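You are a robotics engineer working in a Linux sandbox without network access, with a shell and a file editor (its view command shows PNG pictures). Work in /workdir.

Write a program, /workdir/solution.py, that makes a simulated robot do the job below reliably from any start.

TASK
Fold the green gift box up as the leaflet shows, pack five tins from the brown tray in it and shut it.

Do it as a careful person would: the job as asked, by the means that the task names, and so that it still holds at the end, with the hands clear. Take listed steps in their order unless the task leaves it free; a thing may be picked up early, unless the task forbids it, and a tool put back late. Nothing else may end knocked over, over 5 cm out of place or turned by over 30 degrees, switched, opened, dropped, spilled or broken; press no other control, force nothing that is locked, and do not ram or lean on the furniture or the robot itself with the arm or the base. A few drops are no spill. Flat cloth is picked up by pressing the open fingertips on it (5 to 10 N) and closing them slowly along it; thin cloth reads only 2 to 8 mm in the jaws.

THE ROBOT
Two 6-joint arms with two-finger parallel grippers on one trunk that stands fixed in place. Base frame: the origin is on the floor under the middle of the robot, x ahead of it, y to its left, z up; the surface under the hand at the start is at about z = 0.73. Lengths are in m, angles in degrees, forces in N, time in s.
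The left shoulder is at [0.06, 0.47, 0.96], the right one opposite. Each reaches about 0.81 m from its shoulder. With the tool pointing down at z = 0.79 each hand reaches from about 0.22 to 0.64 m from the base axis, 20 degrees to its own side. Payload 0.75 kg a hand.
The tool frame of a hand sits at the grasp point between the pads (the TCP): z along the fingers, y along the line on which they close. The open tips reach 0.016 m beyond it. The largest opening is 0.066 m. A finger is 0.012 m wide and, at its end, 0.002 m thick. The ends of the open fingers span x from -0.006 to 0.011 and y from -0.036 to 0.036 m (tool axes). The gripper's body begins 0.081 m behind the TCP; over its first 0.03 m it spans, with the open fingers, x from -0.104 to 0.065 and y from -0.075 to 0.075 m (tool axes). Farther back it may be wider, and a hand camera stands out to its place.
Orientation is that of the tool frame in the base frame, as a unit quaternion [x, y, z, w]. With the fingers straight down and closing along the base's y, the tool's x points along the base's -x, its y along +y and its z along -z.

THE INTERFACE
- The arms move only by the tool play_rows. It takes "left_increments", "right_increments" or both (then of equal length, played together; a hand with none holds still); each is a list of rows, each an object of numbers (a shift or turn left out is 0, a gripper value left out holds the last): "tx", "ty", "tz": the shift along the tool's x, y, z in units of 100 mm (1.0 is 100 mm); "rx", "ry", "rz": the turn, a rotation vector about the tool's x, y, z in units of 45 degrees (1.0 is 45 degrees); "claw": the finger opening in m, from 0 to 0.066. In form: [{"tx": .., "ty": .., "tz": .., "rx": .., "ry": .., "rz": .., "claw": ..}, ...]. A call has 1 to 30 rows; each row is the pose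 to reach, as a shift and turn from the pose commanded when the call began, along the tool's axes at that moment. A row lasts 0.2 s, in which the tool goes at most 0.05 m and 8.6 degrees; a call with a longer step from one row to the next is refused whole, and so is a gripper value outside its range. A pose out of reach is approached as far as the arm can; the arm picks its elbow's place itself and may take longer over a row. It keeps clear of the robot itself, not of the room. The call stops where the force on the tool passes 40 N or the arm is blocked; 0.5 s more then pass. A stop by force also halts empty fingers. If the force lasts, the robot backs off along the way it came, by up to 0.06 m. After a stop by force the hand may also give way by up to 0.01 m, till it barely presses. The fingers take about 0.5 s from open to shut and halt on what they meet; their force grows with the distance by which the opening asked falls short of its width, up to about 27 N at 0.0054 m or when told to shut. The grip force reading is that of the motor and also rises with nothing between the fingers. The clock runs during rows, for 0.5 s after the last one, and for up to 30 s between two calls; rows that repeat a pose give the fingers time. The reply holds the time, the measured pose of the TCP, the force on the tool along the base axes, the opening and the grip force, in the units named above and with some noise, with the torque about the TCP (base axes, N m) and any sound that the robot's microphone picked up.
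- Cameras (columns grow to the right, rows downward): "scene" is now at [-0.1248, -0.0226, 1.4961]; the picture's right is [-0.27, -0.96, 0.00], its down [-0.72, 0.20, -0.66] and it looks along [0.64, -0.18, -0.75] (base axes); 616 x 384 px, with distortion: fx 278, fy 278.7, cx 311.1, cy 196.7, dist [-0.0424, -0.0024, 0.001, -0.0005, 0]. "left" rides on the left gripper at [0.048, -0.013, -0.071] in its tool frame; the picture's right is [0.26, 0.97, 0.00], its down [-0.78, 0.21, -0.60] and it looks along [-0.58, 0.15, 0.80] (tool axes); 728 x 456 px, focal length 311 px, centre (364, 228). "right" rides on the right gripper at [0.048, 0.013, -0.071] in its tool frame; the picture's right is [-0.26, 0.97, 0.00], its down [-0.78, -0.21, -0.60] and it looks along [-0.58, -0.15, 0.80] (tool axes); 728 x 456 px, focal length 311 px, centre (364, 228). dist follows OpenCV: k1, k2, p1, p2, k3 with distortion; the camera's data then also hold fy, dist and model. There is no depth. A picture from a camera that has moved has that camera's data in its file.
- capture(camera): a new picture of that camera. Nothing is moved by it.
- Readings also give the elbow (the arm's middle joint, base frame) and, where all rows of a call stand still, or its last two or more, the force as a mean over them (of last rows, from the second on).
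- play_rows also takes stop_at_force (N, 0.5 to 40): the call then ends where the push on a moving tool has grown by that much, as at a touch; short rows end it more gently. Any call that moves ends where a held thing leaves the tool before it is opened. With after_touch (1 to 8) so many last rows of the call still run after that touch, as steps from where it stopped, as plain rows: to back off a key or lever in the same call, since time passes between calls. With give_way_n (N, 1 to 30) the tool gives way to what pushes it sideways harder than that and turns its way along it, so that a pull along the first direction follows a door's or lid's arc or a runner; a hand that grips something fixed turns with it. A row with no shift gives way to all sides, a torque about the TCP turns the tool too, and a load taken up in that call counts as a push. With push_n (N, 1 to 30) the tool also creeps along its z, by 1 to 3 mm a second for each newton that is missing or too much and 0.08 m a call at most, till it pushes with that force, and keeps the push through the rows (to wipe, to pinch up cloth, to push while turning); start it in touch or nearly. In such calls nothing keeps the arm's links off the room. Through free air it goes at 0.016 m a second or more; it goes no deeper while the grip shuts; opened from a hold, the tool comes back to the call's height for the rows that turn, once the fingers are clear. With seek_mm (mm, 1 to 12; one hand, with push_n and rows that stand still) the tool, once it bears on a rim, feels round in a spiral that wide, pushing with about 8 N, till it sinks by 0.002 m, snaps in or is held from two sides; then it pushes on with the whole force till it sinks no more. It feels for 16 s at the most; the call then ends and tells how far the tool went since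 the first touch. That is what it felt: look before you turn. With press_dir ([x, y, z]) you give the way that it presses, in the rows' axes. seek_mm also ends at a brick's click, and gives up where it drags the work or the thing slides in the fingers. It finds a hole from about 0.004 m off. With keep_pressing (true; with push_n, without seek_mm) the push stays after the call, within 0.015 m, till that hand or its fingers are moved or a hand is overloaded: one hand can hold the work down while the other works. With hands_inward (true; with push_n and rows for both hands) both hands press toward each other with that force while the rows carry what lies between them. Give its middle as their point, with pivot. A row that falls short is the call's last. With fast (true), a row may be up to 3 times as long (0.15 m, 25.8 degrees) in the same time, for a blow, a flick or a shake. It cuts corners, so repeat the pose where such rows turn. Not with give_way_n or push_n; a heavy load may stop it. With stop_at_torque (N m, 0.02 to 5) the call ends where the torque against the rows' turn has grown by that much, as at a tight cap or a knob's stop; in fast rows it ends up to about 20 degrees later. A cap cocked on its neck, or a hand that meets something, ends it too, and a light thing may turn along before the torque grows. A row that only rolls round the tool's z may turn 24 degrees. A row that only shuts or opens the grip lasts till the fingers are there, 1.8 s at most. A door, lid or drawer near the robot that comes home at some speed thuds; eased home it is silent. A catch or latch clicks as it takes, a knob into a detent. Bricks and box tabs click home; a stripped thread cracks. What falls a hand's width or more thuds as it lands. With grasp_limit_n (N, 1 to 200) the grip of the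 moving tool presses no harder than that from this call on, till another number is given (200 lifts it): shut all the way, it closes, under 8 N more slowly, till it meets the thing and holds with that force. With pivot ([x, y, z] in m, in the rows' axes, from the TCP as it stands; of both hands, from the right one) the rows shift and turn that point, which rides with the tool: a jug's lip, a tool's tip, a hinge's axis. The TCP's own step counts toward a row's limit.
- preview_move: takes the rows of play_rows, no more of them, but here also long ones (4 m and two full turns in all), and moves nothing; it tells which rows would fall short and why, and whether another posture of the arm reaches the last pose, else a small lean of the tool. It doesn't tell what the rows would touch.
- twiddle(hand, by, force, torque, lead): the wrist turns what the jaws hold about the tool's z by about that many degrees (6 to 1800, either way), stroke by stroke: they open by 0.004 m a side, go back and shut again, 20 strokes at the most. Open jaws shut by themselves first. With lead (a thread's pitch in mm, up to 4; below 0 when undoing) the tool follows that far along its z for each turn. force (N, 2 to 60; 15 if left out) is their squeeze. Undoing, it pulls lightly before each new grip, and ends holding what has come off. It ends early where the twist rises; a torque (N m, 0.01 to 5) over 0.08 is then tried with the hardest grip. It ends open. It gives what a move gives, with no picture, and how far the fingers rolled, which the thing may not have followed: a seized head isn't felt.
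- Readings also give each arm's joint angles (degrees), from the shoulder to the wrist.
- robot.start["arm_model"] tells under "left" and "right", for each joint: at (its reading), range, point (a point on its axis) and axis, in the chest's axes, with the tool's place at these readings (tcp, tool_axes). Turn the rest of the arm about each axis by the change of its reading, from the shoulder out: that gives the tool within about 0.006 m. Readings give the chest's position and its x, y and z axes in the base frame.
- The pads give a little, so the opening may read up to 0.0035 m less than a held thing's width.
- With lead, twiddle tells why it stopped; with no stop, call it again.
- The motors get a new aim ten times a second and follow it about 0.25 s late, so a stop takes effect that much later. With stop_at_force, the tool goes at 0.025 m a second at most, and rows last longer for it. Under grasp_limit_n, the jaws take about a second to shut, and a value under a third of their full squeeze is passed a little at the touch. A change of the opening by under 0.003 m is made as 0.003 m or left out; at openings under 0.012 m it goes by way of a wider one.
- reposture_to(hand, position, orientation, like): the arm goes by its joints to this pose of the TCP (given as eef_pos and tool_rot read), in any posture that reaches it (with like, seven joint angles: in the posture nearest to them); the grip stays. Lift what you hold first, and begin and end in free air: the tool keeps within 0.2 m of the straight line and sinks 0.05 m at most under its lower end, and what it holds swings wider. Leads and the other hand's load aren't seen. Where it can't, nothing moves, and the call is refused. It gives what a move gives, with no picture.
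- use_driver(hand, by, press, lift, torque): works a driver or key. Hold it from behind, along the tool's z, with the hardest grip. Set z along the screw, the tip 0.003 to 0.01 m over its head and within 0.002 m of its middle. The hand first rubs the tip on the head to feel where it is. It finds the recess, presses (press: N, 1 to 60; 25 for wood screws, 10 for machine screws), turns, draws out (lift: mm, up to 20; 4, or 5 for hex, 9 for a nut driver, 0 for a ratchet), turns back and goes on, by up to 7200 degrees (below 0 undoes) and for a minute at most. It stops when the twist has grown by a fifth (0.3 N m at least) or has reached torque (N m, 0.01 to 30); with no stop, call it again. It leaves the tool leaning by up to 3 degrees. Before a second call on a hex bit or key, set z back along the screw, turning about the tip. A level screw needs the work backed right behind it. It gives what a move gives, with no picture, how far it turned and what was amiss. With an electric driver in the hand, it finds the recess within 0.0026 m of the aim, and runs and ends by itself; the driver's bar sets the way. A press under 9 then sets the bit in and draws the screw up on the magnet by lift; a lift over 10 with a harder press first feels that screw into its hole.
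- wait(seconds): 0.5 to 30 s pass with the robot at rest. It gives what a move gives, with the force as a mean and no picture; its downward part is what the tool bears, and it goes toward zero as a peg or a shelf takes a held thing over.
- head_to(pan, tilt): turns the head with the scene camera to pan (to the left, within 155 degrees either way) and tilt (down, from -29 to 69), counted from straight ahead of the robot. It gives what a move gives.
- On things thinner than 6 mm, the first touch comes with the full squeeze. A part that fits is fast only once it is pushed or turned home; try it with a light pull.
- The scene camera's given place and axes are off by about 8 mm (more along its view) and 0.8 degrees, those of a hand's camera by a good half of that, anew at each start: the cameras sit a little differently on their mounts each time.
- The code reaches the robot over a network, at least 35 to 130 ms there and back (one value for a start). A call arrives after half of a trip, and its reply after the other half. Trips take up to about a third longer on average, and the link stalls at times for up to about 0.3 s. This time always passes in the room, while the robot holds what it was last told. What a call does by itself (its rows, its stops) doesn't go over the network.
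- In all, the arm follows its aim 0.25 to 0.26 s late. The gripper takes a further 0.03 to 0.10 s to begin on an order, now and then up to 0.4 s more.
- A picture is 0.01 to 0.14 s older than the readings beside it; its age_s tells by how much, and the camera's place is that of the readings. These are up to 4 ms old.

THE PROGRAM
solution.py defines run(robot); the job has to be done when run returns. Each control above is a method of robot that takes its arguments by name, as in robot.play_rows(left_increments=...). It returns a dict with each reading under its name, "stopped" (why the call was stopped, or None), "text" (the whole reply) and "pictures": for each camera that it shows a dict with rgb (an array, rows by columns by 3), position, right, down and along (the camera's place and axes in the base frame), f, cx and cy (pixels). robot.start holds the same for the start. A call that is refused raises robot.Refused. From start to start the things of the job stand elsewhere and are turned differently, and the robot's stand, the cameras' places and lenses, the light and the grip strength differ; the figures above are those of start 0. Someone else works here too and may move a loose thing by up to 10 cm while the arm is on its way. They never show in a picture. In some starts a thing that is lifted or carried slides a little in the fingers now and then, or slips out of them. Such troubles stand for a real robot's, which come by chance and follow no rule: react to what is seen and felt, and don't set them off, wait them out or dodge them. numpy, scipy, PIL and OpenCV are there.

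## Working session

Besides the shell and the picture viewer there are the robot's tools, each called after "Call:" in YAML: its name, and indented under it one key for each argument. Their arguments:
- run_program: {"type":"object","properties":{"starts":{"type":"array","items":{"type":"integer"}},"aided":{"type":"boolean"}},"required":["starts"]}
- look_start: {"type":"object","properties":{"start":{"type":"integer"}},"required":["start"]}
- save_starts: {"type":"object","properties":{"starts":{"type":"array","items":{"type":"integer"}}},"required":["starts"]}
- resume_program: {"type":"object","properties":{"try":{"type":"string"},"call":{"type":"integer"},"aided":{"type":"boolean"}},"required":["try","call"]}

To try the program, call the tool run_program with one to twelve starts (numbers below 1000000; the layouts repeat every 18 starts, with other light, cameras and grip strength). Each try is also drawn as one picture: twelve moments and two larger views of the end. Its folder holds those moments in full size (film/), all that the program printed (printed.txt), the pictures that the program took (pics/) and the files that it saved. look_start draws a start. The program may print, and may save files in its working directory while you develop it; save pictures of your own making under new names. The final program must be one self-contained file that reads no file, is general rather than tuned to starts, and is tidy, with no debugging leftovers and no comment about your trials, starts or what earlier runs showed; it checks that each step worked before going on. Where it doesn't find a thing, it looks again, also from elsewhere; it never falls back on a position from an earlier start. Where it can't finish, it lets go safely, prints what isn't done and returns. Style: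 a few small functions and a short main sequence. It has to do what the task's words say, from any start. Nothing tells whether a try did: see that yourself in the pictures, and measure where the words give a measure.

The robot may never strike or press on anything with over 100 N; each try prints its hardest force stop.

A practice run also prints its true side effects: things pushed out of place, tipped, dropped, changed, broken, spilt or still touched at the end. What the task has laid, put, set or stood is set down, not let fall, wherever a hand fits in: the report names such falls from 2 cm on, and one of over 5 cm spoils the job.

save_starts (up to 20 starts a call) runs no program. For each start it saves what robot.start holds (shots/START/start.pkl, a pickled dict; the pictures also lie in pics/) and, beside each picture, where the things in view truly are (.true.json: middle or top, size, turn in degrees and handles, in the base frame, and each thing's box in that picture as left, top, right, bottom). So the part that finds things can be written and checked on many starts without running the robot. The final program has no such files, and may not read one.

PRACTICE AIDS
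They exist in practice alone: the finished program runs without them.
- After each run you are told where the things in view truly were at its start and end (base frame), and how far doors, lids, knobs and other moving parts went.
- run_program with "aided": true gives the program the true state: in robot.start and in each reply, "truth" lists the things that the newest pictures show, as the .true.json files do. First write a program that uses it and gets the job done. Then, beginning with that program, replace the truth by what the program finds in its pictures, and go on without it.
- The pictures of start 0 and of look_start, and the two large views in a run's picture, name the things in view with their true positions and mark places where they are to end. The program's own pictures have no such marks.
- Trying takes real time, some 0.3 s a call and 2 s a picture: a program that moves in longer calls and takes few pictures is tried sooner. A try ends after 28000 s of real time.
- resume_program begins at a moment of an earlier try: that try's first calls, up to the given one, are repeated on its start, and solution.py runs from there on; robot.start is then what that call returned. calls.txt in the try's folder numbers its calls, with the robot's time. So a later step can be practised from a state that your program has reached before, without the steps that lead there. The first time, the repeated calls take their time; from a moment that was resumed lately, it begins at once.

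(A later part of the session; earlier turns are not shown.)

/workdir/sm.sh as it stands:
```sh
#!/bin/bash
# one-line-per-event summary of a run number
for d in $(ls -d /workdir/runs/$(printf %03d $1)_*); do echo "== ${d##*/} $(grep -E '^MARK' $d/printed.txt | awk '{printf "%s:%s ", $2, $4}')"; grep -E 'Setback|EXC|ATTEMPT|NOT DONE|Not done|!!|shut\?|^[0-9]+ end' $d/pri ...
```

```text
                                                                                                                                                                                                                                                                                                                                                                                                                                                                                                                                                                                                                                                                                                                                                                                                                                                                                                                                                                                                                                                                                                                                                                                                                                                                                                                                                                                                                                                                                                                                                                                                                                                                                                                                                                                                                                                                                                                                                                                                                                                                                         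                                                                                                                                                                                                                                                                                                                                                                                                                                                                                                         .

start 116: the program ran to its end; ended at 1352 s after 760 calls; force stops 1, the hardest at 40 N; side effects: none; picture: runs/071_start116/film.png
truly, at the start (base frame, m): green gift box middle [0.388, 0.129, 0.731], turned 12.0 degrees; tin middle [0.299, -0.215, 0.749], turned 33.0 degrees; green gift box inside top [0.388, 0.131, 0.733], turned 12.0 degrees; tin middle [0.279, -0.284, 0.749], turned -17.0 degrees; tin middle [0.258, -0.353, 0.749], turned -67.0 degrees; tin middle [0.327, -0.336, 0.749], turned -42.0 degrees; tin middle [0.348, -0.267, 0.749], turned 8.0 degrees; green gift box left front ear middle [0.304, -0.009, 0.731], turned to -0.0 degrees (shut 90.0, open 0.0); green gift box wall top middle [0.419, -0.012, 0.731], turned to -0.0 degrees (shut 90.0, open 0.0); green gift box front wall middle [0.413, 0.015, 0.731], turned to -0.0 degrees (shut 90.0, open 0.0); green gift box inner wall middle [0.425, -0.04, 0.731], turned to 0.0 degrees (shut 90.0, open 0.0); green gift box left side middle [0.279, 0.105, 0.731], turned to 0.0 degrees (shut 90.0, open 0.0); green gift box right front ear middle [0.522, 0.039, 0.731], turned to -0.0 degrees (shut 90.0, open 0.0); brown tray middle [0.308, -0.293, 0.737], turned -17.0 degrees; green gift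 box left back ear middle [0.254, 0.219, 0.731], turned to 0.0 degrees (shut 90.0, open 0.0); green gift box right side middle [0.497, 0.153, 0.731], turned to 0.0 degrees (shut 90.0, open 0.0)
truly, at the end (base frame, m): yellow t-shirt middle [0.583, 0.635, 0.741], its own corners (two of the hem, then the upper outer ends) [[0.693, 0.663, 0.743], [0.692, 0.587, 0.738], [0.613, 0.569, 0.739], [0.613, 0.698, 0.741]], the middle of its top edge [0.695, 0.64, 0.739], 28% lying open; brown tray middle [0.308, -0.293, 0.737], turned -17.0 degrees
truly, parts that move: green gift box left front ear turns from 90 (shut) to 0 (open) degrees: -0 at the start, -0.7 to 139.6 on the way, 89.6 at the end; green gift box wall top turns from 90 (shut) to 0 (open) degrees: -0 at the start, -1.1 to 86.2 on the way, 80.9 at the end; green gift box front wall turns from 90 (shut) to 0 (open) degrees: -0 at the start, -1.4 to 91.6 on the way, 89.5 at the end; green gift box inner wall turns from 90 (shut) to 0 (open) degrees: 0 at the start, -0.1 to 122.4 on the way, 98.2 at the end; green gift box left side turns from 90 (shut) to 0 (open) degrees: 0 at the start, 0 to 134.8 on the way, 89.5 at the end; green gift box right front ear turns from 90 (shut) to 0 (open) degrees: -0 at the start, -1.3 to 139.2 on the way, 89.6 at the end; green gift box left back ear turns from 90 (shut) to 0 (open) degrees: 0 at the start, -0.7 to 139.3 on the way, 89.5 at the end; green gift box right side turns from 90 (shut) to 0 (open) degrees: 0 at the start, -0.1 to 135.2 on the way, 89.5 at the end
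                                                                                                                                                                                                                                                                                                                                                                                                                                                                                                                                                                                                                                                                                                                                                                                                                                                                                                                                                                                                                                                                                                                                                                                                                                                                                                                                                                                                                                                                                                                                                                                                                                                                                                                                                                                                                                                                                                                                                                                                                                                                                                                                                                                                                                                                                                                                                                                                                                                                                                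                                                                                                  .

start 117: the program ran to its end; ended at 1419 s after 815 calls; force stops 1, the hardest at 40 N; side effects: none; picture: runs/071_start117/film.png
truly, at the start (base frame, m): green gift box middle [0.327, 0.263, 0.731], turned 4.0 degrees; tin middle [0.373, -0.025, 0.749], turned 28.0 degrees; green gift box inside top [0.327, 0.265, 0.733], turned 4.0 degrees; tin middle [0.345, -0.092, 0.749], turned -22.0 degrees; tin middle [0.416, -0.082, 0.749], turned 3.0 degrees; tin middle [0.389, -0.148, 0.749], turned -47.0 degrees; tin middle [0.318, -0.158, 0.749], turned -72.0 degrees; brown tray middle [0.374, -0.103, 0.737], turned -22.0 degrees; green gift box inner wall middle [0.339, 0.09, 0.731], turned to 0.0 degrees (shut 90.0, open 0.0); green gift box front wall middle [0.335, 0.147, 0.731], turned to -0.0 degrees (shut 90.0, open 0.0); green gift box wall top middle [0.337, 0.118, 0.731], turned to -0.0 degrees (shut 90.0, open 0.0); green gift box right front ear middle [0.446, 0.153, 0.731], turned to -0.0 degrees (shut 90.0, open 0.0); green gift box right side middle [0.439, 0.271, 0.731], turned to 0.0 degrees (shut 90.0, open 0.0); green gift box left front ear middle [0.224, 0.138, 0.731], turned to -0.0 degrees (shut 90.0, open 0.0); green gift box left side middle [0.216, 0.256, 0.731], turned to 0.0 degrees (shut 90.0, open 0.0); green gift box back wall middle [0.319, 0.38, 0.731], turned to -0.0 degrees (shut 90.0, open 0.0)
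truly, at the end (base frame, m): green gift box middle [0.329, 0.125, 0.731], turned 4.0 degrees; yellow t-shirt middle [0.533, 0.785, 0.741], its own corners (two of the hem, then the upper outer ends) [[0.643, 0.813, 0.743], [0.642, 0.737, 0.738], [0.563, 0.719, 0.739], [0.563, 0.848, 0.741]], the middle of its top edge [0.645, 0.79, 0.739], 28% lying open; green gift box back wall middle [0.323, 0.217, 0.757], turned to 87.6 degrees (shut 90.0, open 0.0)
truly, parts that move: green gift box inner wall turns from 90 (shut) to 0 (open) degrees: 0 at the start, 0 to 121.4 on the way, 90.5 at the end; green gift box front wall turns from 90 (shut) to 0 (open) degrees: -0 at the start, -2.6 to 91.4 on the way, 89.4 at the end; green gift box wall top turns from 90 (shut) to 0 (open) degrees: -0 at the start, -1.7 to 90.4 on the way, 88.7 at the end; green gift box right front ear turns from 90 (shut) to 0 (open) degrees: -0 at the start, -1.2 to 139.8 on the way, 89.6 at the end; green gift box right side turns from 90 (shut) to 0 (open) degrees: 0 at the start, 0 to 134.2 on the way, 89.6 at the end; green gift box left front ear turns from 90 (shut) to 0 (open) degrees: -0 at the start, -0.2 to 139.7 on the way, 89.6 at the end; green gift box left side turns from 90 (shut) to 0 (open) degrees: 0 at the start, 0 to 133.5 on the way, 89.6 at the end; green gift box back wall turns from 90 (shut) to 0 (open) degrees: -0 at the start, -0.8 to 87.6 on the way, 87.6 at the end
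                                                                                                                                                                                                                                                                                                                                                                                                                                                                                                                                                                                                                                                                                                                                                                                                                                                                                                                                                                                                                                                                                                                                                                                                                                                                                                                                                                                                                                                                                                                                                                                                                                                                                                                                                                                                                                                                                                                                                                                                                                                                                                                                                                                                                                                                                                                                                                                                                                                                                                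                                                                                                  .
```

```bash
cd /workdir && ./sm.sh 71 10
```

```text
== 071_start102 ready:64 sides:178 ears:271 front:402 wings:502 flap:540 back:576 tins:677 lid:718 
   !! 380 heard: click, click
ATTEMPT FAILED 526 the left arm: stopped in row 1 (left hand): the force on the tool passed its limit at 42 N 
719 end None None None 
== 071_start104 ready:64 sides:134 ears:229 front:394 wings:496 flap:541 back:576 tins:677 lid:718 
ATTEMPT FAILED 268 the left arm: stopped in row 6 (left hand): the held thing left the tool
   !! 368 heard: click, click
ATTEMPT FAILED 477 the left arm: stopped in row 2 (left hand): the force on the tool passed its limit at 40 N 
719 end None None None 
== 071_start105 ready:64 sides:229 ears:327 
Setback: the tabs do not click
Setback: the right arm: stopped in row 1 (right hand): the force on the tool passed its limit at 40 N 
Setback: the right arm: stopped in row 1 (right hand): the force on the tool passed its limit at 40 N 
Setback: the right arm: stopped in row 1 (right hand): the force on the tool passed its limit at 40 N 
NOT DONE locking the front wall
567 end [0.378, 0.095, 0.732] 26.0 0 RLW=1
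== 071_start106 ready:64 sides:178 
ATTEMPT FAILED 106 the left arm: stopped in row 8 (left hand): the force on the tool passed its limit at 49 N 
Setback: the box does not look as it should
Setback: the left hand has no room
Setback: the left hand has no room
Setback: the left hand has no room
NOT DONE turning the ears in
309 end [0.394, 0.219, 0.732] -4.0 1 BW=-1 LBE=-8 LS=48 RBE=-1
== 071_start107 ready:61 sides:148 ears:246 front:389 wings:500 flap:538 back:577 tins:668 lid:708 
   !! 362 heard: click, click
709 end None None None 
== 071_start110 ready:64 sides:172 ears:269 front:393 wings:536 flap:571 back:607 tins:707 lid:748 
   !! 367 heard: click, click
ATTEMPT FAILED 442 the left arm: stopped in row 5 (left hand): the held thing left the tool
749 end [0.323, 0.065, 0.731] -9.0 0 
== 071_start111 ready:64 sides:171 ears:269 front:450 wings:597 flap:634 back:670 tins:770 lid:811 
ATTEMPT FAILED 295 the left arm: stopped in row 10 (left hand): the held thing left the tool
   !! 428 heard: click, click
ATTEMPT FAILED 541 the left arm: stopped in row 2 (left hand): the force on the tool passed its limit at 40 N 
Setback: the left arm: stopped in row 6 (left hand): the force on the tool passed its limit at 41 N 
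812 end [0.32, 0.04, 0.731] -14.0 0 
== 071_start113 ready:58 sides:154 ears:251 
Setback: the right hand has no room
Setback: the right hand has no room
Setback: the right hand has no room
Setback: the right hand has no room
NOT DONE locking the front wall
347 end [0.331, 0.174, 0.732] -23.0 0 LBE=83 RBE=83
== 071_start114 ready:64 sides:147 ears:243 front:397 wings:517 flap:554 back:589 tins:684 lid:724 
   !! 371 heard: click, click
725 end None None None 
== 071_start115 ready:61 sides:137 ears:244 front:387 wings:486 flap:523 back:559 tins:650 lid:701 
   !! 365 heard: click, click
ATTEMPT FAILED 467 the left arm: stopped in row 2 (left hand): the force on the tool passed its limit at 40 N 
702 end None None None BW=88
== 071_start116 ready:64 sides:184 ears:295 front:438 wings:525 flap:570 back:596 tins:716 lid:759 
   !! 412 heard: click, click
ATTEMPT FAILED 553 the left arm: stopped in row 1 (left hand): the force on the tool passed its limit at 40 N 
760 end None None None 
== 071_start117 ready:64 sides:211 ears:308 front:485 wings:589 flap:624 back:661 tins:772 lid:814 
Setback: the right hand has no room
   !! 459 heard: click, click
ATTEMPT FAILED 573 the left arm: stopped in row 1 (left hand): the force on the tool passed its limit at 40 N 
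815 end [0.329, 0.125, 0.731] 4.0 0 BW=88
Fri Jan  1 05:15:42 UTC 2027
```

```bash
cd /workdir && ./sm.sh 71 2>&1 | head -100; wc -l src/*.py
```

```text
== 071_start102 ready:64 sides:178 ears:271 front:402 wings:502 flap:540 back:576 tins:677 lid:718 
   !! 380 heard: click, click
ATTEMPT FAILED 526 the left arm: stopped in row 1 (left hand): the force on the tool passed its limit at 42 N 
719 end None None None 
== 071_start104 ready:64 sides:134 ears:229 front:394 wings:496 flap:541 back:576 tins:677 lid:718 
ATTEMPT FAILED 268 the left arm: stopped in row 6 (left hand): the held thing left the tool
   !! 368 heard: click, click
ATTEMPT FAILED 477 the left arm: stopped in row 2 (left hand): the force on the tool passed its limit at 40 N 
719 end None None None 
== 071_start105 ready:64 sides:229 ears:327 
Setback: the tabs do not click
Setback: the right arm: stopped in row 1 (right hand): the force on the tool passed its limit at 40 N 
Setback: the right arm: stopped in row 1 (right hand): the force on the tool passed its limit at 40 N 
Setback: the right arm: stopped in row 1 (right hand): the force on the tool passed its limit at 40 N 
NOT DONE locking the front wall
567 end [0.378, 0.095, 0.732] 26.0 0 RLW=1
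== 071_start106 ready:64 sides:178 
ATTEMPT FAILED 106 the left arm: stopped in row 8 (left hand): the force on the tool passed its limit at 49 N 
Setback: the box does not look as it should
Setback: the left hand has no room
Setback: the left hand has no room
Setback: the left hand has no room
NOT DONE turning the ears in
309 end [0.394, 0.219, 0.732] -4.0 1 BW=-1 LBE=-8 LS=48 RBE=-1
== 071_start107 ready:61 sides:148 ears:246 front:389 wings:500 flap:538 back:577 tins:668 lid:708 
   !! 362 heard: click, click
709 end None None None 
== 071_start110 ready:64 sides:172 ears:269 front:393 wings:536 flap:571 back:607 tins:707 lid:748 
   !! 367 heard: click, click
ATTEMPT FAILED 442 the left arm: stopped in row 5 (left hand): the held thing left the tool
749 end [0.323, 0.065, 0.731] -9.0 0 
== 071_start111 ready:64 sides:171 ears:269 front:450 wings:597 flap:634 back:670 tins:770 lid:811 
ATTEMPT FAILED 295 the left arm: stopped in row 10 (left hand): the held thing left the tool
   !! 428 heard: click, click
ATTEMPT FAILED 541 the left arm: stopped in row 2 (left hand): the force on the tool passed its limit at 40 N 
Setback: the left arm: stopped in row 6 (left hand): the force on the tool passed its limit at 41 N 
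812 end [0.32, 0.04, 0.731] -14.0 0 
== 071_start113 ready:58 sides:154 ears:251 
Setback: the right hand has no room
Setback: the right hand has no room
Setback: the right hand has no room
Setback: the right hand has no room
NOT DONE locking the front wall
347 end [0.331, 0.174, 0.732] -23.0 0 LBE=83 RBE=83
== 071_start114 ready:64 sides:147 ears:243 front:397 wings:517 flap:554 back:589 tins:684 lid:724 
   !! 371 heard: click, click
725 end None None None 
== 071_start115 ready:61 sides:137 ears:244 front:387 wings:486 flap:523 back:559 tins:650 lid:701 
   !! 365 heard: click, click
ATTEMPT FAILED 467 the left arm: stopped in row 2 (left hand): the force on the tool passed its limit at 40 N 
702 end None None None BW=88
== 071_start116 ready:64 sides:184 ears:295 front:438 wings:525 flap:570 back:596 tins:716 lid:759 
   !! 412 heard: click, click
ATTEMPT FAILED 553 the left arm: stopped in row 1 (left hand): the force on the tool passed its limit at 40 N 
760 end None None None 
== 071_start117 ready:64 sides:211 ears:308 front:485 wings:589 flap:624 back:661 tins:772 lid:814 
Setback: the right hand has no room
   !! 459 heard: click, click
ATTEMPT FAILED 573 the left arm: stopped in row 1 (left hand): the force on the tool passed its limit at 40 N 
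815 end [0.329, 0.125, 0.731] 4.0 0 BW=88
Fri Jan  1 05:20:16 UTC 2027
  352 src/a_core.py
  179 src/b_vision.py
  189 src/c_box.py
  213 src/d_room.py
  532 src/e_steps.py
  113 src/f_lid.py
  166 src/g_tins.py
  103 src/h_setup.py
 1847 total
```

```bash
cd /workdir && cat src/a_core.py src/d_room.py
```

```text
"""Folds a mailer box, packs five tins into it and shuts it.

Lengths are in mm and angles in degrees; joint angles alone are in radians. Poses are 4x4 matrices.
A hand's pose is that of the point midway between the ends of its fingers.
"""
from contextlib import suppress
from itertools import product

import cv2
import numpy as np
from scipy.ndimage import map_coordinates
from scipy.optimize import minimize
from scipy.spatial.transform import Rotation

TABLE = 730.0
DEG = np.pi / 180


class Failed(Exception):
    """A step of the job could not be done."""


class Slipped(Failed):
    """A move ended because something left the fingers."""


def attempt():
    """For a step whose outcome is looked at afterwards."""
    return suppress(Failed)


# ---------------------------------------------------------------- geometry

def shift(x=0.0, y=0.0, z=0.0):
    pose = np.eye(4)
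    pose[:3, 3] = x, y, z
    return pose


def turn(x=0.0, y=0.0, z=0.0):
    pose = np.eye(4)
    pose[:3, :3] = cv2.Rodrigues(np.array([x, y, z]) * DEG)[0]
    return pose


def nudge(six):
    return shift(*six[:3]) @ turn(*six[3:])


inv = np.linalg.inv
norm = np.linalg.norm


def apply(pose, points):
    moved = np.asarray(points, float) @ np.swapaxes(pose[..., :3, :3], -1, -2)
    return moved + (pose[:3, 3] if pose.ndim == 2 else pose[..., None, :3, 3])


def between(a, b):
    """Shift and rotation vector that lead from pose a to pose b, in the outer axes."""
    return np.r_[b[:3, 3] - a[:3, 3], Rotation.from_matrix(b[:3, :3] @ a[:3, :3].T).as_rotvec() / DEG]


def blend(a, b, share):
    step = between(a, b) * share
    pose = turn(*step[3:]) @ a
    pose[:3, 3] = a[:3, 3] + step[:3]
    return pose


def steps(a, b, mm, degrees):
    step = between(a, b)
    return max(1, int(np.ceil(max(norm(step[:3]) / mm, norm(step[3:]) / degrees))))


# ---------------------------------------------------------------- the arms

LINKS = [(0, 0, 0), (59.55, 0, 300), (0, 0, 200), (0, 0, 100), (0, 0, 105), (0, 0, 95)]
AXES = [2, 1, 1, 2, 1, 2]
MASSES = np.array([0, 1.0, 0.32, 0.41, 0.12, 0.75])
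LIMITS = np.array([[-175, -104, 2, -175, -105, -175], [175, 70, 178, 175, 126, 175]]) * DEG
STIFFNESS = np.array([43, 265, 227, 50, 50, 10])
FINGER_ENDS = shift(3, 0, 16)
# Spread of an arm's errors: joint zeros, sag per load, link lengths, its stand, its camera's mount.
ARM_SPREAD = np.r_[np.array([1, 0.7, 0.7, 2.5, 2, 3]) * DEG, np.array([0.01, 0.04, 0.08, 0.3, 0.2, 1]) * DEG,
                   1.5, 1.5, 10, 10, 4, 0.5, 0.5, 1, 5, 5, 8, 0.5, 0.5, 0.5]
# Outline of the plate that carries the arms; it hides a strip of the table from the head.
PLATE = np.vstack([np.linspace((193, -450, 845), (193, 700, 845), 12), (110, 700, 845), (110, -450, 845)])


def chain(q, stretch=(0, 0)):
    """Hand pose, joint places and joint axes, counted from the shoulder."""
    axes, places, rot, at = [], [], np.eye(3), np.zeros(3)
    for angle, axis, link, extra in zip(q, AXES, LINKS, (0, *stretch, 0, 0, 0)):
        c, s = np.cos(angle), np.sin(angle)
        axes.append(rot[:, axis])
        places.append(at)
        rot = rot @ ([[c, -s, 0], [s, c, 0], [0, 0, 1]] if axis == 2 else [[c, 0, s], [0, 1, 0], [-s, 0, c]])
        at = at + rot @ link + rot[:, 2] * extra
    pose = shift(*at)
    pose[:3, :3] = rot
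    return pose @ FINGER_ENDS, np.array(places), np.array(axes)


def jacobian(q):
    pose, places, axes = chain(q)
    return np.vstack([np.cross(axes, pose[:3, 3] - places).T, axes.T / DEG])


def weight_torques(q):
    _, places, axes = chain(q)
    middles = (places + np.vstack([places[1:], places[5]])) / 2
    levers = np.cumsum((middles * MASSES[:, None])[::-1], 0)[::-1] - places * np.cumsum(MASSES[::-1])[::-1, None]
    return 9.81e-3 * (levers[:, 0] * axes[:, 1] - levers[:, 1] * axes[:, 0])


class Arm:
    """One arm, with a model of its errors and of how its soft joints trail their aims."""

    def __init__(self, name, reading):
        self.name = name
        self.side = 1 if name == "left" else -1
        self.shoulder = shift(60, 470 * self.side, 960)
        self.errors = np.zeros(len(ARM_SPREAD))
        self.read(reading)
        self.goal = self.q
        self.aim = self.nominal(self.q)
        self.claw = self.width
        self.way = np.zeros(6)
        self.astray = False
        self.mount = shift(44.8, -12.8 * self.side, -86.7) @ turn(z=165.1 * self.side) @ turn(y=36.64) @ turn(z=-90)
        # Lag of each joint, in degrees, per term of lag_terms; refined by a Kalman filter as the arm moves.
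        self.lag = np.array([[0, 0, 0.18, 0], [0, -0.06, 0.1, 0.11], [0, 0.03, 0.15, 0.11],
                             [0, 0, 0.25, 0], [0, 0, 0.23, 0], [0, 0, 0.22, 0]])
        self.lag_spread = np.array([np.diag(s) ** 2 for s in (
            [0.1, 0, 0.05, 0], [0.2, 0.06, 0.1, 0.03], [0.2, 0.1, 0.1, 0.04],
            [0.3, 1, 0.06, 0.1], [0.3, 1, 0.06, 0.1], [0.3, 1, 0.06, 0])])

    def read(self, reading):
        """Takes the joints from the reading, refined by the more finely given tool pose."""
        flip = -self.side
        q = np.delete(reading[self.name + "_joint angles"], 2) * DEG * [flip, 1, 1, flip, 1, flip]
        tool = shift(*np.multiply(reading[self.name + "_eef_pos"], 1000))
        tool[:3, :3] = Rotation.from_quat(reading[self.name + "_tool_rot"]).as_matrix()
        miss = between(self.nominal(q), tool @ FINGER_ENDS)
        self.q = q + np.linalg.lstsq(np.vstack([jacobian(q), np.eye(6) * 2 / DEG]), np.r_[miss, np.zeros(6)])[0]
        self.width = reading[self.name + "_width"] * 1000
        self.squeeze = reading[self.name + "_finger_force"]
        self.force = np.array(reading[self.name + "_contact_force"])

    def holds(self):
        return self.width > 0.8

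    def nominal(self, q):
        return self.shoulder @ chain(q)[0]

    def pose(self, q=None, errors=None):
        """Where the hand truly is."""
        q = self.q if q is None else q
        e = self.errors if errors is None else errors
        return self.shoulder @ nudge(e[14:20]) @ chain(q + e[:6] + e[6:12] * weight_torques(q), e[12:14])[0]

    def bias(self):
        """How far off the robot's own reckoning puts the hand, by which it keeps clear of itself."""
        q = self.solve_nominal(shift(330, 250 * self.side, TABLE) @ turn(y=180), None)
        return apply(self.nominal(q), (0, 0, -110)) - apply(self.pose(q), (0, 0, -110))

    def camera_mount(self, errors=None):
        e = self.errors if errors is None else errors
        return shift(*e[20:23]) @ self.mount @ turn(*e[23:])

    def solve(self, pose, near=None):
        """Joints that put the hand at the pose, with the wrist bent as it is at near; None where there are none."""
        q = self.solve_nominal(pose, near)
        wanted = pose
        for _ in range(4):
            true = self.solve_nominal(wanted, q)
            q = true - self.errors[:6] - self.errors[6:12] * weight_torques(q)
            wanted = pose @ inv(self.pose(q)) @ self.nominal(true)
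        inside = np.all((q > LIMITS[0] + 2 * DEG) & (q < LIMITS[1] - 2 * DEG))
        return q if inside and norm(between(self.pose(q), pose)) < 1 else None

    def solve_nominal(self, pose, near):
        return min(self.postures(pose)[0], key=lambda q: abs(q[3] - (0 if near is None else near[3])))

    def postures(self, poses):
        """The joints of a faultless arm for the poses, for both ways of bending the wrist, and the reach to spare."""
        local = inv(self.shoulder) @ poses @ inv(FINGER_ENDS)
        x, y, z = np.moveaxis(local[..., :3, 3] - 200 * local[..., :3, 2], -1, 0)
        upper, crook = np.hypot(59.55, 300), np.arctan2(59.55, 300)
        far = np.sqrt(x * x + y * y + z * z)
        span = far.clip(50, 600)
        waist = np.arctan2(y, x)
        shoulder = np.arctan2(np.hypot(x, y), z) - np.arccos((upper**2 + span**2 - 300**2) / (2 * upper * span)) - crook
        elbow = np.arccos((span**2 - upper**2 - 300**2) / (600 * upper)) + crook
        rot = np.moveaxis(local, (-2, -1), (0, 1))
        out, across = np.cos(waist) * rot[0] + np.sin(waist) * rot[1], np.cos(waist) * rot[1] - np.sin(waist) * rot[0]
        c, s = np.cos(shoulder + elbow), np.sin(shoulder + elbow)
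        down, along = c * out - s * rot[2], s * out + c * rot[2]
        return np.array([np.stack([waist, shoulder, elbow, np.arctan2(way * across[2], way * down[2]),
                                   way * np.arccos(along[2].clip(-1, 1)), np.arctan2(way * along[1], -way * along[0])], -1)
                         for way in (1, -1)]), 600 - far

    def joint_path(self, a, b):
        count = max(steps(self.pose(a), self.pose(b), 35, 7), int(abs(a - b).max() / DEG / 7))
        return np.linspace(a, b, count + 1)[1:]

    @staticmethod
    def lag_terms(q, way, relief=0.0):
        load = weight_torques(q)
        return np.stack([np.ones(6), load, way, way * abs(load + relief)], 1)

    def aims(self, path, force):
        """The poses to command so that the joints come to follow the path while the hand exerts the force."""
        aims = []
        for q in path:
            self.way = np.clip(self.way + (q - self.goal) / (0.05 * DEG), -1, 1)
            relief = -force @ jacobian(q)[:3] / 1000
            way = self.way * np.where(self.way * relief > 1, 0.3, 1)
            lag = (self.lag * self.lag_terms(q, way, relief)).sum(1) * DEG
            aims.append(self.nominal(q + lag - relief / STIFFNESS))
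            self.goal = q
        return aims

    def wanting(self):
        """The force that would take the hand from where it is to its goal."""
        levers = jacobian(self.q)[:3]
        return np.linalg.solve(levers / STIFFNESS @ levers.T / 1000 + 0.5 * np.eye(3), levers @ (self.goal - self.q))

    def learn(self, before):
        """Learns the lag from the joints that have just moved freely."""
        lags = (self.solve_nominal(self.aim, self.q) - self.q) / DEG
        for j, terms in enumerate(self.lag_terms(self.q, self.way)):
            if (self.q[j] - before[j]) * self.way[j] > 0.15 * DEG and abs(lags[j]) < 4:
                self.lag_spread[j][0, 0] += 0.05**2
                gain = self.lag_spread[j] @ terms / (terms @ self.lag_spread[j] @ terms + 0.2**2)
                self.lag[j] += gain * (lags[j] - self.lag[j] @ terms)
                self.lag_spread[j] -= np.outer(gain, terms @ self.lag_spread[j])


class Rig:
    """The robot: both arms and the cameras."""

    def __init__(self, robot):
        self.robot = robot
        self.left, self.right = self.arms = Arm("left", robot.start), Arm("right", robot.start)
        self.head_errors = np.zeros(6)
        self.aside = self.box = self.room = None
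        self.clicks = 0

    def other(self, arm):
        return self.arms[arm is self.left]

    def play(self, arm, path, claws=None, free=True, press=0.0, push=(0, 0), **options):
        """Leads the arm along a path of joint angles, one a row, pressing down and pushing sideways (newtons)."""
        rows, last, claw = [], arm.aim, arm.claw
        for aim, wanted in zip(arm.aims(path, np.array([*push[:2], -press])), claws or [claw] * len(path)):
            claw = claw if abs(wanted - claw) < 3 and 0.1 < wanted < 65.9 else wanted
            count = steps(last, aim, 44, 8.3)
            rows += [(blend(last, aim, (i + 1) / count), claw) for i in range(count)]
            last = aim
        before = arm.q
        for first in range(0, len(rows), 30):
            part = rows[first:first + 30]
            moves = [between(np.eye(4), FINGER_ENDS @ inv(arm.aim) @ aim @ inv(FINGER_ENDS)) for aim, _ in part]
            increments = [dict(zip(("tx", "ty", "tz", "rx", "ry", "rz"), np.r_[move[:3] / 100, move[3:] / 45].tolist()))
                          for move in moves]
            for row, (_, claw) in zip(increments, part):
                if claw != arm.claw:
                    row["claw"], arm.claw = min(float(claw) / 1000, 0.066), claw
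            self.reply = self.robot.play_rows(**{arm.name + "_increments": increments}, **options)
            arm.aim = part[-1][0]
            self.check(arm)
        if free and not press and not arm.astray:
            arm.learn(before)

    def read(self):
        for arm in self.arms:
            arm.read(self.reply)
        self.clicks += sum(line.count("click") for line in self.reply["text"].splitlines() if line.startswith("heard"))

    def check(self, arm):
        """Takes in the reply to a move of that arm. A stop leaves both arms aiming at where they are."""
        self.read()
        why = self.reply["stopped"]
        if why:
            for each in self.arms:
                each.goal, each.aim = each.q, each.nominal(each.q)
            arm.claw = arm.width
            raise (Slipped if "left the tool" in why else Failed)(f"the {arm.name} arm: {why}")
        if "out of reach" in self.reply["text"]:
            arm.aim = arm.nominal(arm.q + arm.solve_nominal(arm.aim, arm.q) - arm.goal)
            arm.goal, arm.astray = arm.q, True
            raise Failed(f"the {arm.name} arm fell short")

    def move(self, arm, *poses, claw=None, pace=8, free=True, **options):
        """Moves the hand straight from pose to pose, pace mm a row. A pose may be a pair with an opening."""
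        path, claws, q, last = [], [], arm.goal, arm.pose(arm.goal)
        opening = arm.claw if claw is None else claw
        for pose in poses:
            pose, wanted = pose if isinstance(pose, tuple) else (pose, opening)
            count = steps(last, pose, pace, min(pace * 0.75, 6))
            for share in np.arange(1, count + 1) / count:
                q, before = arm.solve(blend(last, pose, share), q), q
                if q is None:
                    raise Failed(f"the {arm.name} hand cannot reach {pose[:3, 3].round()}")
                rows = 1 + int(abs(q - before).max() / DEG / 10)
                path.extend(np.linspace(before, q, rows + 1)[1:])
                claws += [opening + (wanted - opening) * share] * rows
            last, opening = pose, wanted
        self.play(arm, path, claws, free, **options)

    def swing(self, arm, goal, claw=None):
        """Turns the joints straight to the goal.

        Rows cannot lead the wrist past its straight posture, nor an arm whose aim is not known exactly.
        """
        path = list(arm.joint_path(arm.q, goal))
        if arm.astray or min(abs(q[4]) for q in path) < 12 * DEG:
            tool, flip = arm.nominal(goal) @ inv(FINGER_ENDS), -arm.side
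            with suppress(self.robot.Refused):
                self.reply = self.robot.reposture_to(
                    hand=arm.name, position=(tool[:3, 3] / 1000).tolist(),
                    orientation=Rotation.from_matrix(tool[:3, :3]).as_quat().tolist(),
                    like=np.insert(goal * [flip, 1, 1, flip, 1, flip] / DEG, 2, 0).tolist())
                arm.goal, arm.aim, arm.astray, path = goal, arm.nominal(goal), False, []
                self.check(arm)
        self.play(arm, path + [goal], [arm.claw if claw is None else claw] * (len(path) + 1))

    def settle(self, arm, pose, within=1.3, tries=3):
        """Corrects the hand until it rests at the pose."""
        for _ in range(tries):
            if norm(between(arm.pose(), pose)[:3]) < within:
                return
            arm.goal = arm.q
            self.play(arm, [arm.solve(pose, arm.q)] * 2)

    def wait(self, seconds):
        if seconds:
            self.reply = self.robot.wait(seconds=float(seconds))
            self.read()

    def look(self, arm=None):
        """A picture from that arm's camera, or else from the head's."""
        name = arm.name if arm else "scene"
        view = View(self.robot.capture(camera=name)["pictures"][name])
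        view.pose = arm.pose() @ arm.camera_mount() if arm else view.pose @ nudge(self.head_errors)
        if not arm:
            view.hide(PLATE - self.left.bias())
        return view


# ---------------------------------------------------------------- the room

def gap_to_block(points, frame, low, high):
    local = apply(inv(frame), points)
    outside = np.maximum(low - local, local - high)
    return norm(outside.clip(0), axis=-1) + outside.max(-1).clip(None, 0)


def grid(*axes):
    return np.stack(np.meshgrid(*axes, indexing="ij"), -1).reshape(-1, len(axes))


def find_rim(view, mask, rim, guess, span):
    """The place on the table at which the mask holds just inside a rim and not outside it, and how well."""
    place, span, even = np.array(guess, float), np.array(span, float), np.linspace(-1, 1, 31)
    for inset in (20, 8):
        places = place + grid(even, even, even) * span
        inner, outer = (np.nan_to_num(view.sample(mask, view.project(apply(on_table(*places.T), rim(each))))).mean(1)
                        for each in (inset, -inset))
        order = np.argsort(outer - inner)[:20]
        place = places[order][abs(places[order, 2] - places[order[0], 2]) < 20].mean(0)
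        span = np.array([30, 40, 15])
    return on_table(*place), (inner - outer).max()


def leaflet_rim(inset):
    corners = [(0, y * (210 - inset), z) for y, z in ((1, 200), (1, inset), (-1, inset), (-1, 200))]
    return apply(turn(y=27), edge_points(corners, 20, closed=False)[0])


def tray_rim(inset):
    corners = [(x * (67.5 - inset), y * (105 - inset), 14) for x, y in ((1, 1), (1, -1), (-1, -1), (-1, 1))]
    return edge_points(corners, 15)[0]


class Room:
    """What hands and box have to keep clear of: the robot's plate, the leaflet, the tray and other low things."""

    CELL = 4.0
    XS, YS = np.arange(100, 900, CELL), np.arange(-700, 900, CELL)

    def __init__(self, view, box):
        around = view.project(apply(box.pose(), BLANK_EDGES[0] * [1.15, 1.08, 0]))
        wood = np.log(8 + np.array([view.sample(view.rgb[..., i], around) for i in range(3)]))
        wood = np.median(wood[:, wood[0] > np.nanmax(wood[0]) - 0.5], 1)
        r, g, b = (np.log(8 + view.rgb) - wood).transpose(2, 0, 1)
        white = np.clip((b - r) / 0.15, 0, 1) * (g > -0.6) * (1 - view.green)
        foot, self.leaflet_seen = find_rim(view, white, leaflet_rim, (620, 150, 0), (220, 400, 40))
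        self.leaflet = foot @ turn(y=27)
        red = np.argwhere(view.from_above(r - g, self.XS[:140], self.YS, TABLE + 30) > 0.6)
        middle = np.median(red, 0) * self.CELL + [self.XS[0], self.YS[0]] if len(red) else (400, -200)
        self.tray, self.tray_seen = find_rim(view, np.clip(-g / 0.7, 0, 1) * (r > g), tray_rim, (*middle, 0), (50, 50, 90))
        things = (view.from_above(r - b, self.XS, self.YS, TABLE + 20) > 0.5).astype(np.uint8)
        things = cv2.morphologyEx(things, cv2.MORPH_OPEN, np.ones((5, 5)))
        self.free = cv2.distanceTransform(1 - things, cv2.DIST_L2, 5) * self.CELL

    def gap(self, points, bias=0.0):
        cells = np.rint((points[..., :2] - [self.XS[0], self.YS[0]]) / self.CELL).astype(int)
        cells = cells.clip(0, np.array(self.free.shape) - 1)
        return np.min([np.maximum(self.free[cells[..., 0], cells[..., 1]] - 2, points[..., 2] - TABLE - 33),
                       gap_to_block(points + bias, np.eye(4), (-400, -700, 795), (181, 700, 845)),
                       gap_to_block(points, self.tray, (-68, -105, -50), (68, 105, 33)),
                       gap_to_block(points, self.leaflet, (0, -213, -50), (80, 213, 300))], 0)


# ---------------------------------------------------------------- planning

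# Balls that fill a hand, the first its fingers: middle and radius.
BALLS = np.array([(0, 0, -24, 11), (0, 0, -60, 20), (-6, -63, -109, 16), (-6, 63, -109, 16), (-6, -35, -112, 19),
                  (-6, 35, -112, 19), (-4, 0, -135, 34), (-50, 0, -128, 22), (-84, 0, -126, 28), (45, 0, -98, 22),
                  (0, 0, -175, 34)])
ROOMY = 10.0


def balls(arm, q, poses):
    """Middles and radii of the balls that fill hand and forearm."""
    out, up = 59.55 * np.cos(q[..., 1]) + 300 * np.sin(q[..., 1]), 300 * np.cos(q[..., 1]) - 59.55 * np.sin(q[..., 1])
    elbow = np.stack([out * np.cos(q[..., 0]), out * np.sin(q[..., 0]), up], -1)[..., None, :] + arm.shoulder[:3, 3]
    forearm = elbow + np.linspace(0, 1, 6)[:, None] * (apply(poses, [(0, 0, -216)]) - elbow)
    return np.concatenate([apply(poses, BALLS[:, :3]), forearm], -2), np.r_[BALLS[:, 3], np.full(6, 36)]


def filled(arm, path):
    """The same with the fingers, along a path of joint angles."""
    poses = np.array([arm.pose(q) for q in path])
    middles, radii = balls(arm, np.array(path), poses)
    fingers = apply(poses, [(0, side * (arm.width / 2 + up / 5), -up) for side in (1, -1) for up in (8, 45)])
    return np.concatenate([middles, fingers], 1), np.r_[radii, 8, 18, 8, 18]


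def gap_to_other(rig, arm, points):
    other = rig.other(arm)
    middles, radii = filled(other, [other.q])
    return (norm(points[..., None, :] - middles[0], axis=-1) - radii).min(-1)


def leeway(rig, arm, poses, alone=True):
    """How much room arm and hand have along each series of poses, for both ways of bending the wrist.

    Counts mm of clearance or reach and degrees to a joint's limit or to a straight wrist alike.
    Gives the first joint angles too.
    """
    q, slack = arm.postures(poses)
    q = np.unwrap(q, axis=-2)
    middles, radii = balls(arm, q[0], poses)
    gap = np.minimum(rig.room.gap(middles, arm.bias()), middles[..., 2] - TABLE + ROOMY)
    gap[..., 0] = np.inf
    gap = gap if alone else np.minimum(gap, gap_to_other(rig, arm, middles) - 8)
    clear = np.minimum((gap - radii).min(-1), slack - 5)
    limit = np.minimum(q - LIMITS[0], LIMITS[1] - q).min(-1) / DEG - 12
    bend = q[..., 4] * np.exp(1j * q[..., 3]) / DEG
    straight = abs(np.linspace(bend[..., :-1], bend[..., 1:], 7)).min((0, -1)) - 13
    return np.minimum(np.minimum(limit, clear).min(-1), straight), q[..., 0, :]


def room_for(rig, arm, ways, alone=True):
    return leeway(rig, arm, rig.box.pose() @ np.array(list(ways.values())), alone)[0].max()


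def choose(rig, arm, ways):
    """Of several ways, each a list of poses on the box, the first of the roomiest, and the joints that begin it."""
    room, first = leeway(rig, arm, rig.box.pose() @ np.array(list(ways.values())), alone=False)
    score = room.clip(None, 2 * ROOMY) + room.clip(None, ROOMY) * 3 - np.linspace(0, 8, len(ways))
    best = np.unravel_index((score - 2 * abs(first - arm.q).max(-1)).argmax(), score.shape)
    if room[best] < -6:
        raise Failed(f"the {arm.name} hand has no room")
    return list(ways)[best[1]], first[best]


def sparing(rig, arm, holds, ways):
    """Those of the arm's holds that leave the other hand room for one of its ways."""
    rooms, middles = [], []
    for each, series in ((arm, holds), (rig.other(arm), ways)):
        poses = rig.box.pose() @ np.array(list(series.values()))
        rooms.append(leeway(rig, each, poses)[0].max(0))
        places, radii = balls(each, each.postures(poses)[0][0], poses)
        middles.append(places)
    gaps = norm(middles[0][:, -1, None, None, :, None] - middles[1][:, :, None], axis=-1) - radii - radii[:, None]
    room = np.minimum(np.minimum(gaps.min((2, 3, 4)) - 8, rooms[1]).max(1), rooms[0])
    return {hold: holds[hold] for hold, each in zip(holds, room) if each >= min(room.max() - 2, ROOMY)}


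def best_place(rig, tasks, holds):
    """The nearest place for the box at which each task, an arm and its ways, has room; None if it has already.

    A hand has to be able to slide the box there by one of the holds.
    """
    def rooms_at(places, arm, ways):
        return leeway(rig, arm, on_table(*places.T)[:, None, None] @ np.array(list(ways.values())))[0]

    def room_at(places):
        return np.min([rooms_at(places, *task).max((0, 2)) for task in tasks], 0)

    def room_to(places):
        return np.max([np.minimum(rooms_at(here[None], arm, holds), rooms_at(places, arm, holds)) for arm in rig.arms], (0, 1, 3))

    here, bias = rig.box.place(), rig.left.bias()
    room = min(room_at(here[None])[0], here[0] - 290, rig.room.gap(rig.box.points(), bias).min() + 2)
    if room > 0.4 * ROOMY:
        return None
    outline = apply(inv(rig.box.pose()), rig.box.points())
    turns = np.linspace(-1, 1, 7) if rig.box.standing() else [0]
    best = np.array([395, 200, 0 if rig.box.standing() else here[2]])
    for span, count in (((68, 150, 30), 9), ((12, 27, 7.5), 7)):
        places = best + grid(*[np.linspace(-1, 1, count)] * 2, turns) * span
        clear = np.min([rig.room.gap(apply(on_table(*(places + share * (here - places)).T), outline), bias).min(1) + share * 16
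                        for share in (0, 0.5)], 0) - 6
        places, clear = places[clear >= min(0, clear.max())], clear[clear >= min(0, clear.max())]
        rooms = np.min([room_at(places), 3 * room_to(places) + 12, clear], 0)
        index = (rooms.clip(None, 1.8 * ROOMY) - norm((places - here) * [1, 1, 3], axis=1) / 40).argmax()
        best = places[index]
    return best if rooms[index] > room + 3 else None


def path_clearance(rig, arm, path):
    """The least gap at each point of a path of joint angles, to room, table, box and the other arm."""
    middles, radii = filled(arm, path)
    gaps = (rig.room.gap(middles, arm.bias()), rig.box.gap(middles), middles[..., 2] - TABLE,
            gap_to_other(rig, arm, middles))
    return (np.min(gaps, 0) - radii).min(1)


def travel(rig, arm, pose, near=None, claw=None):
    """Takes the hand through free air to the pose, by way of higher places if something is in the way."""
    goal = arm.solve(pose, near)
    if goal is None:
        raise Failed(f"the {arm.name} hand cannot reach {pose[:3, 3].round()}")
    enough = min(25, path_clearance(rig, arm, [arm.q, goal]).min() - 2)
    best = (-np.inf, None)
    for lift, aside in ((0, 0), (8, 0), (18, 0), (15, 20), (32, 0), (30, 45), (15, -20)):
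        change = np.array([aside * arm.side, -lift, 0, 0, 0, 0]) * DEG
        stops = [arm.q, arm.q + change, goal + change, goal] if lift else [arm.q, goal]
        path = np.vstack([arm.joint_path(a, b) for a, b in zip(stops, stops[1:])])
        best = max(best, (path_clearance(rig, arm, path).min(), stops), key=lambda each: each[0])
        if best[0] >= enough:
            break
    for stop in best[1][1:]:
        rig.swing(arm, stop, claw)


def parked(arm):
    return hand(330, 560 * arm.side, 1020, -30 * arm.side)


def is_parked(arm):
    return steps(arm.pose(), parked(arm), 40, 15) == 1


def park(rig, arm):
    if not is_parked(arm):
        travel(rig, arm, parked(arm), claw=66)
```

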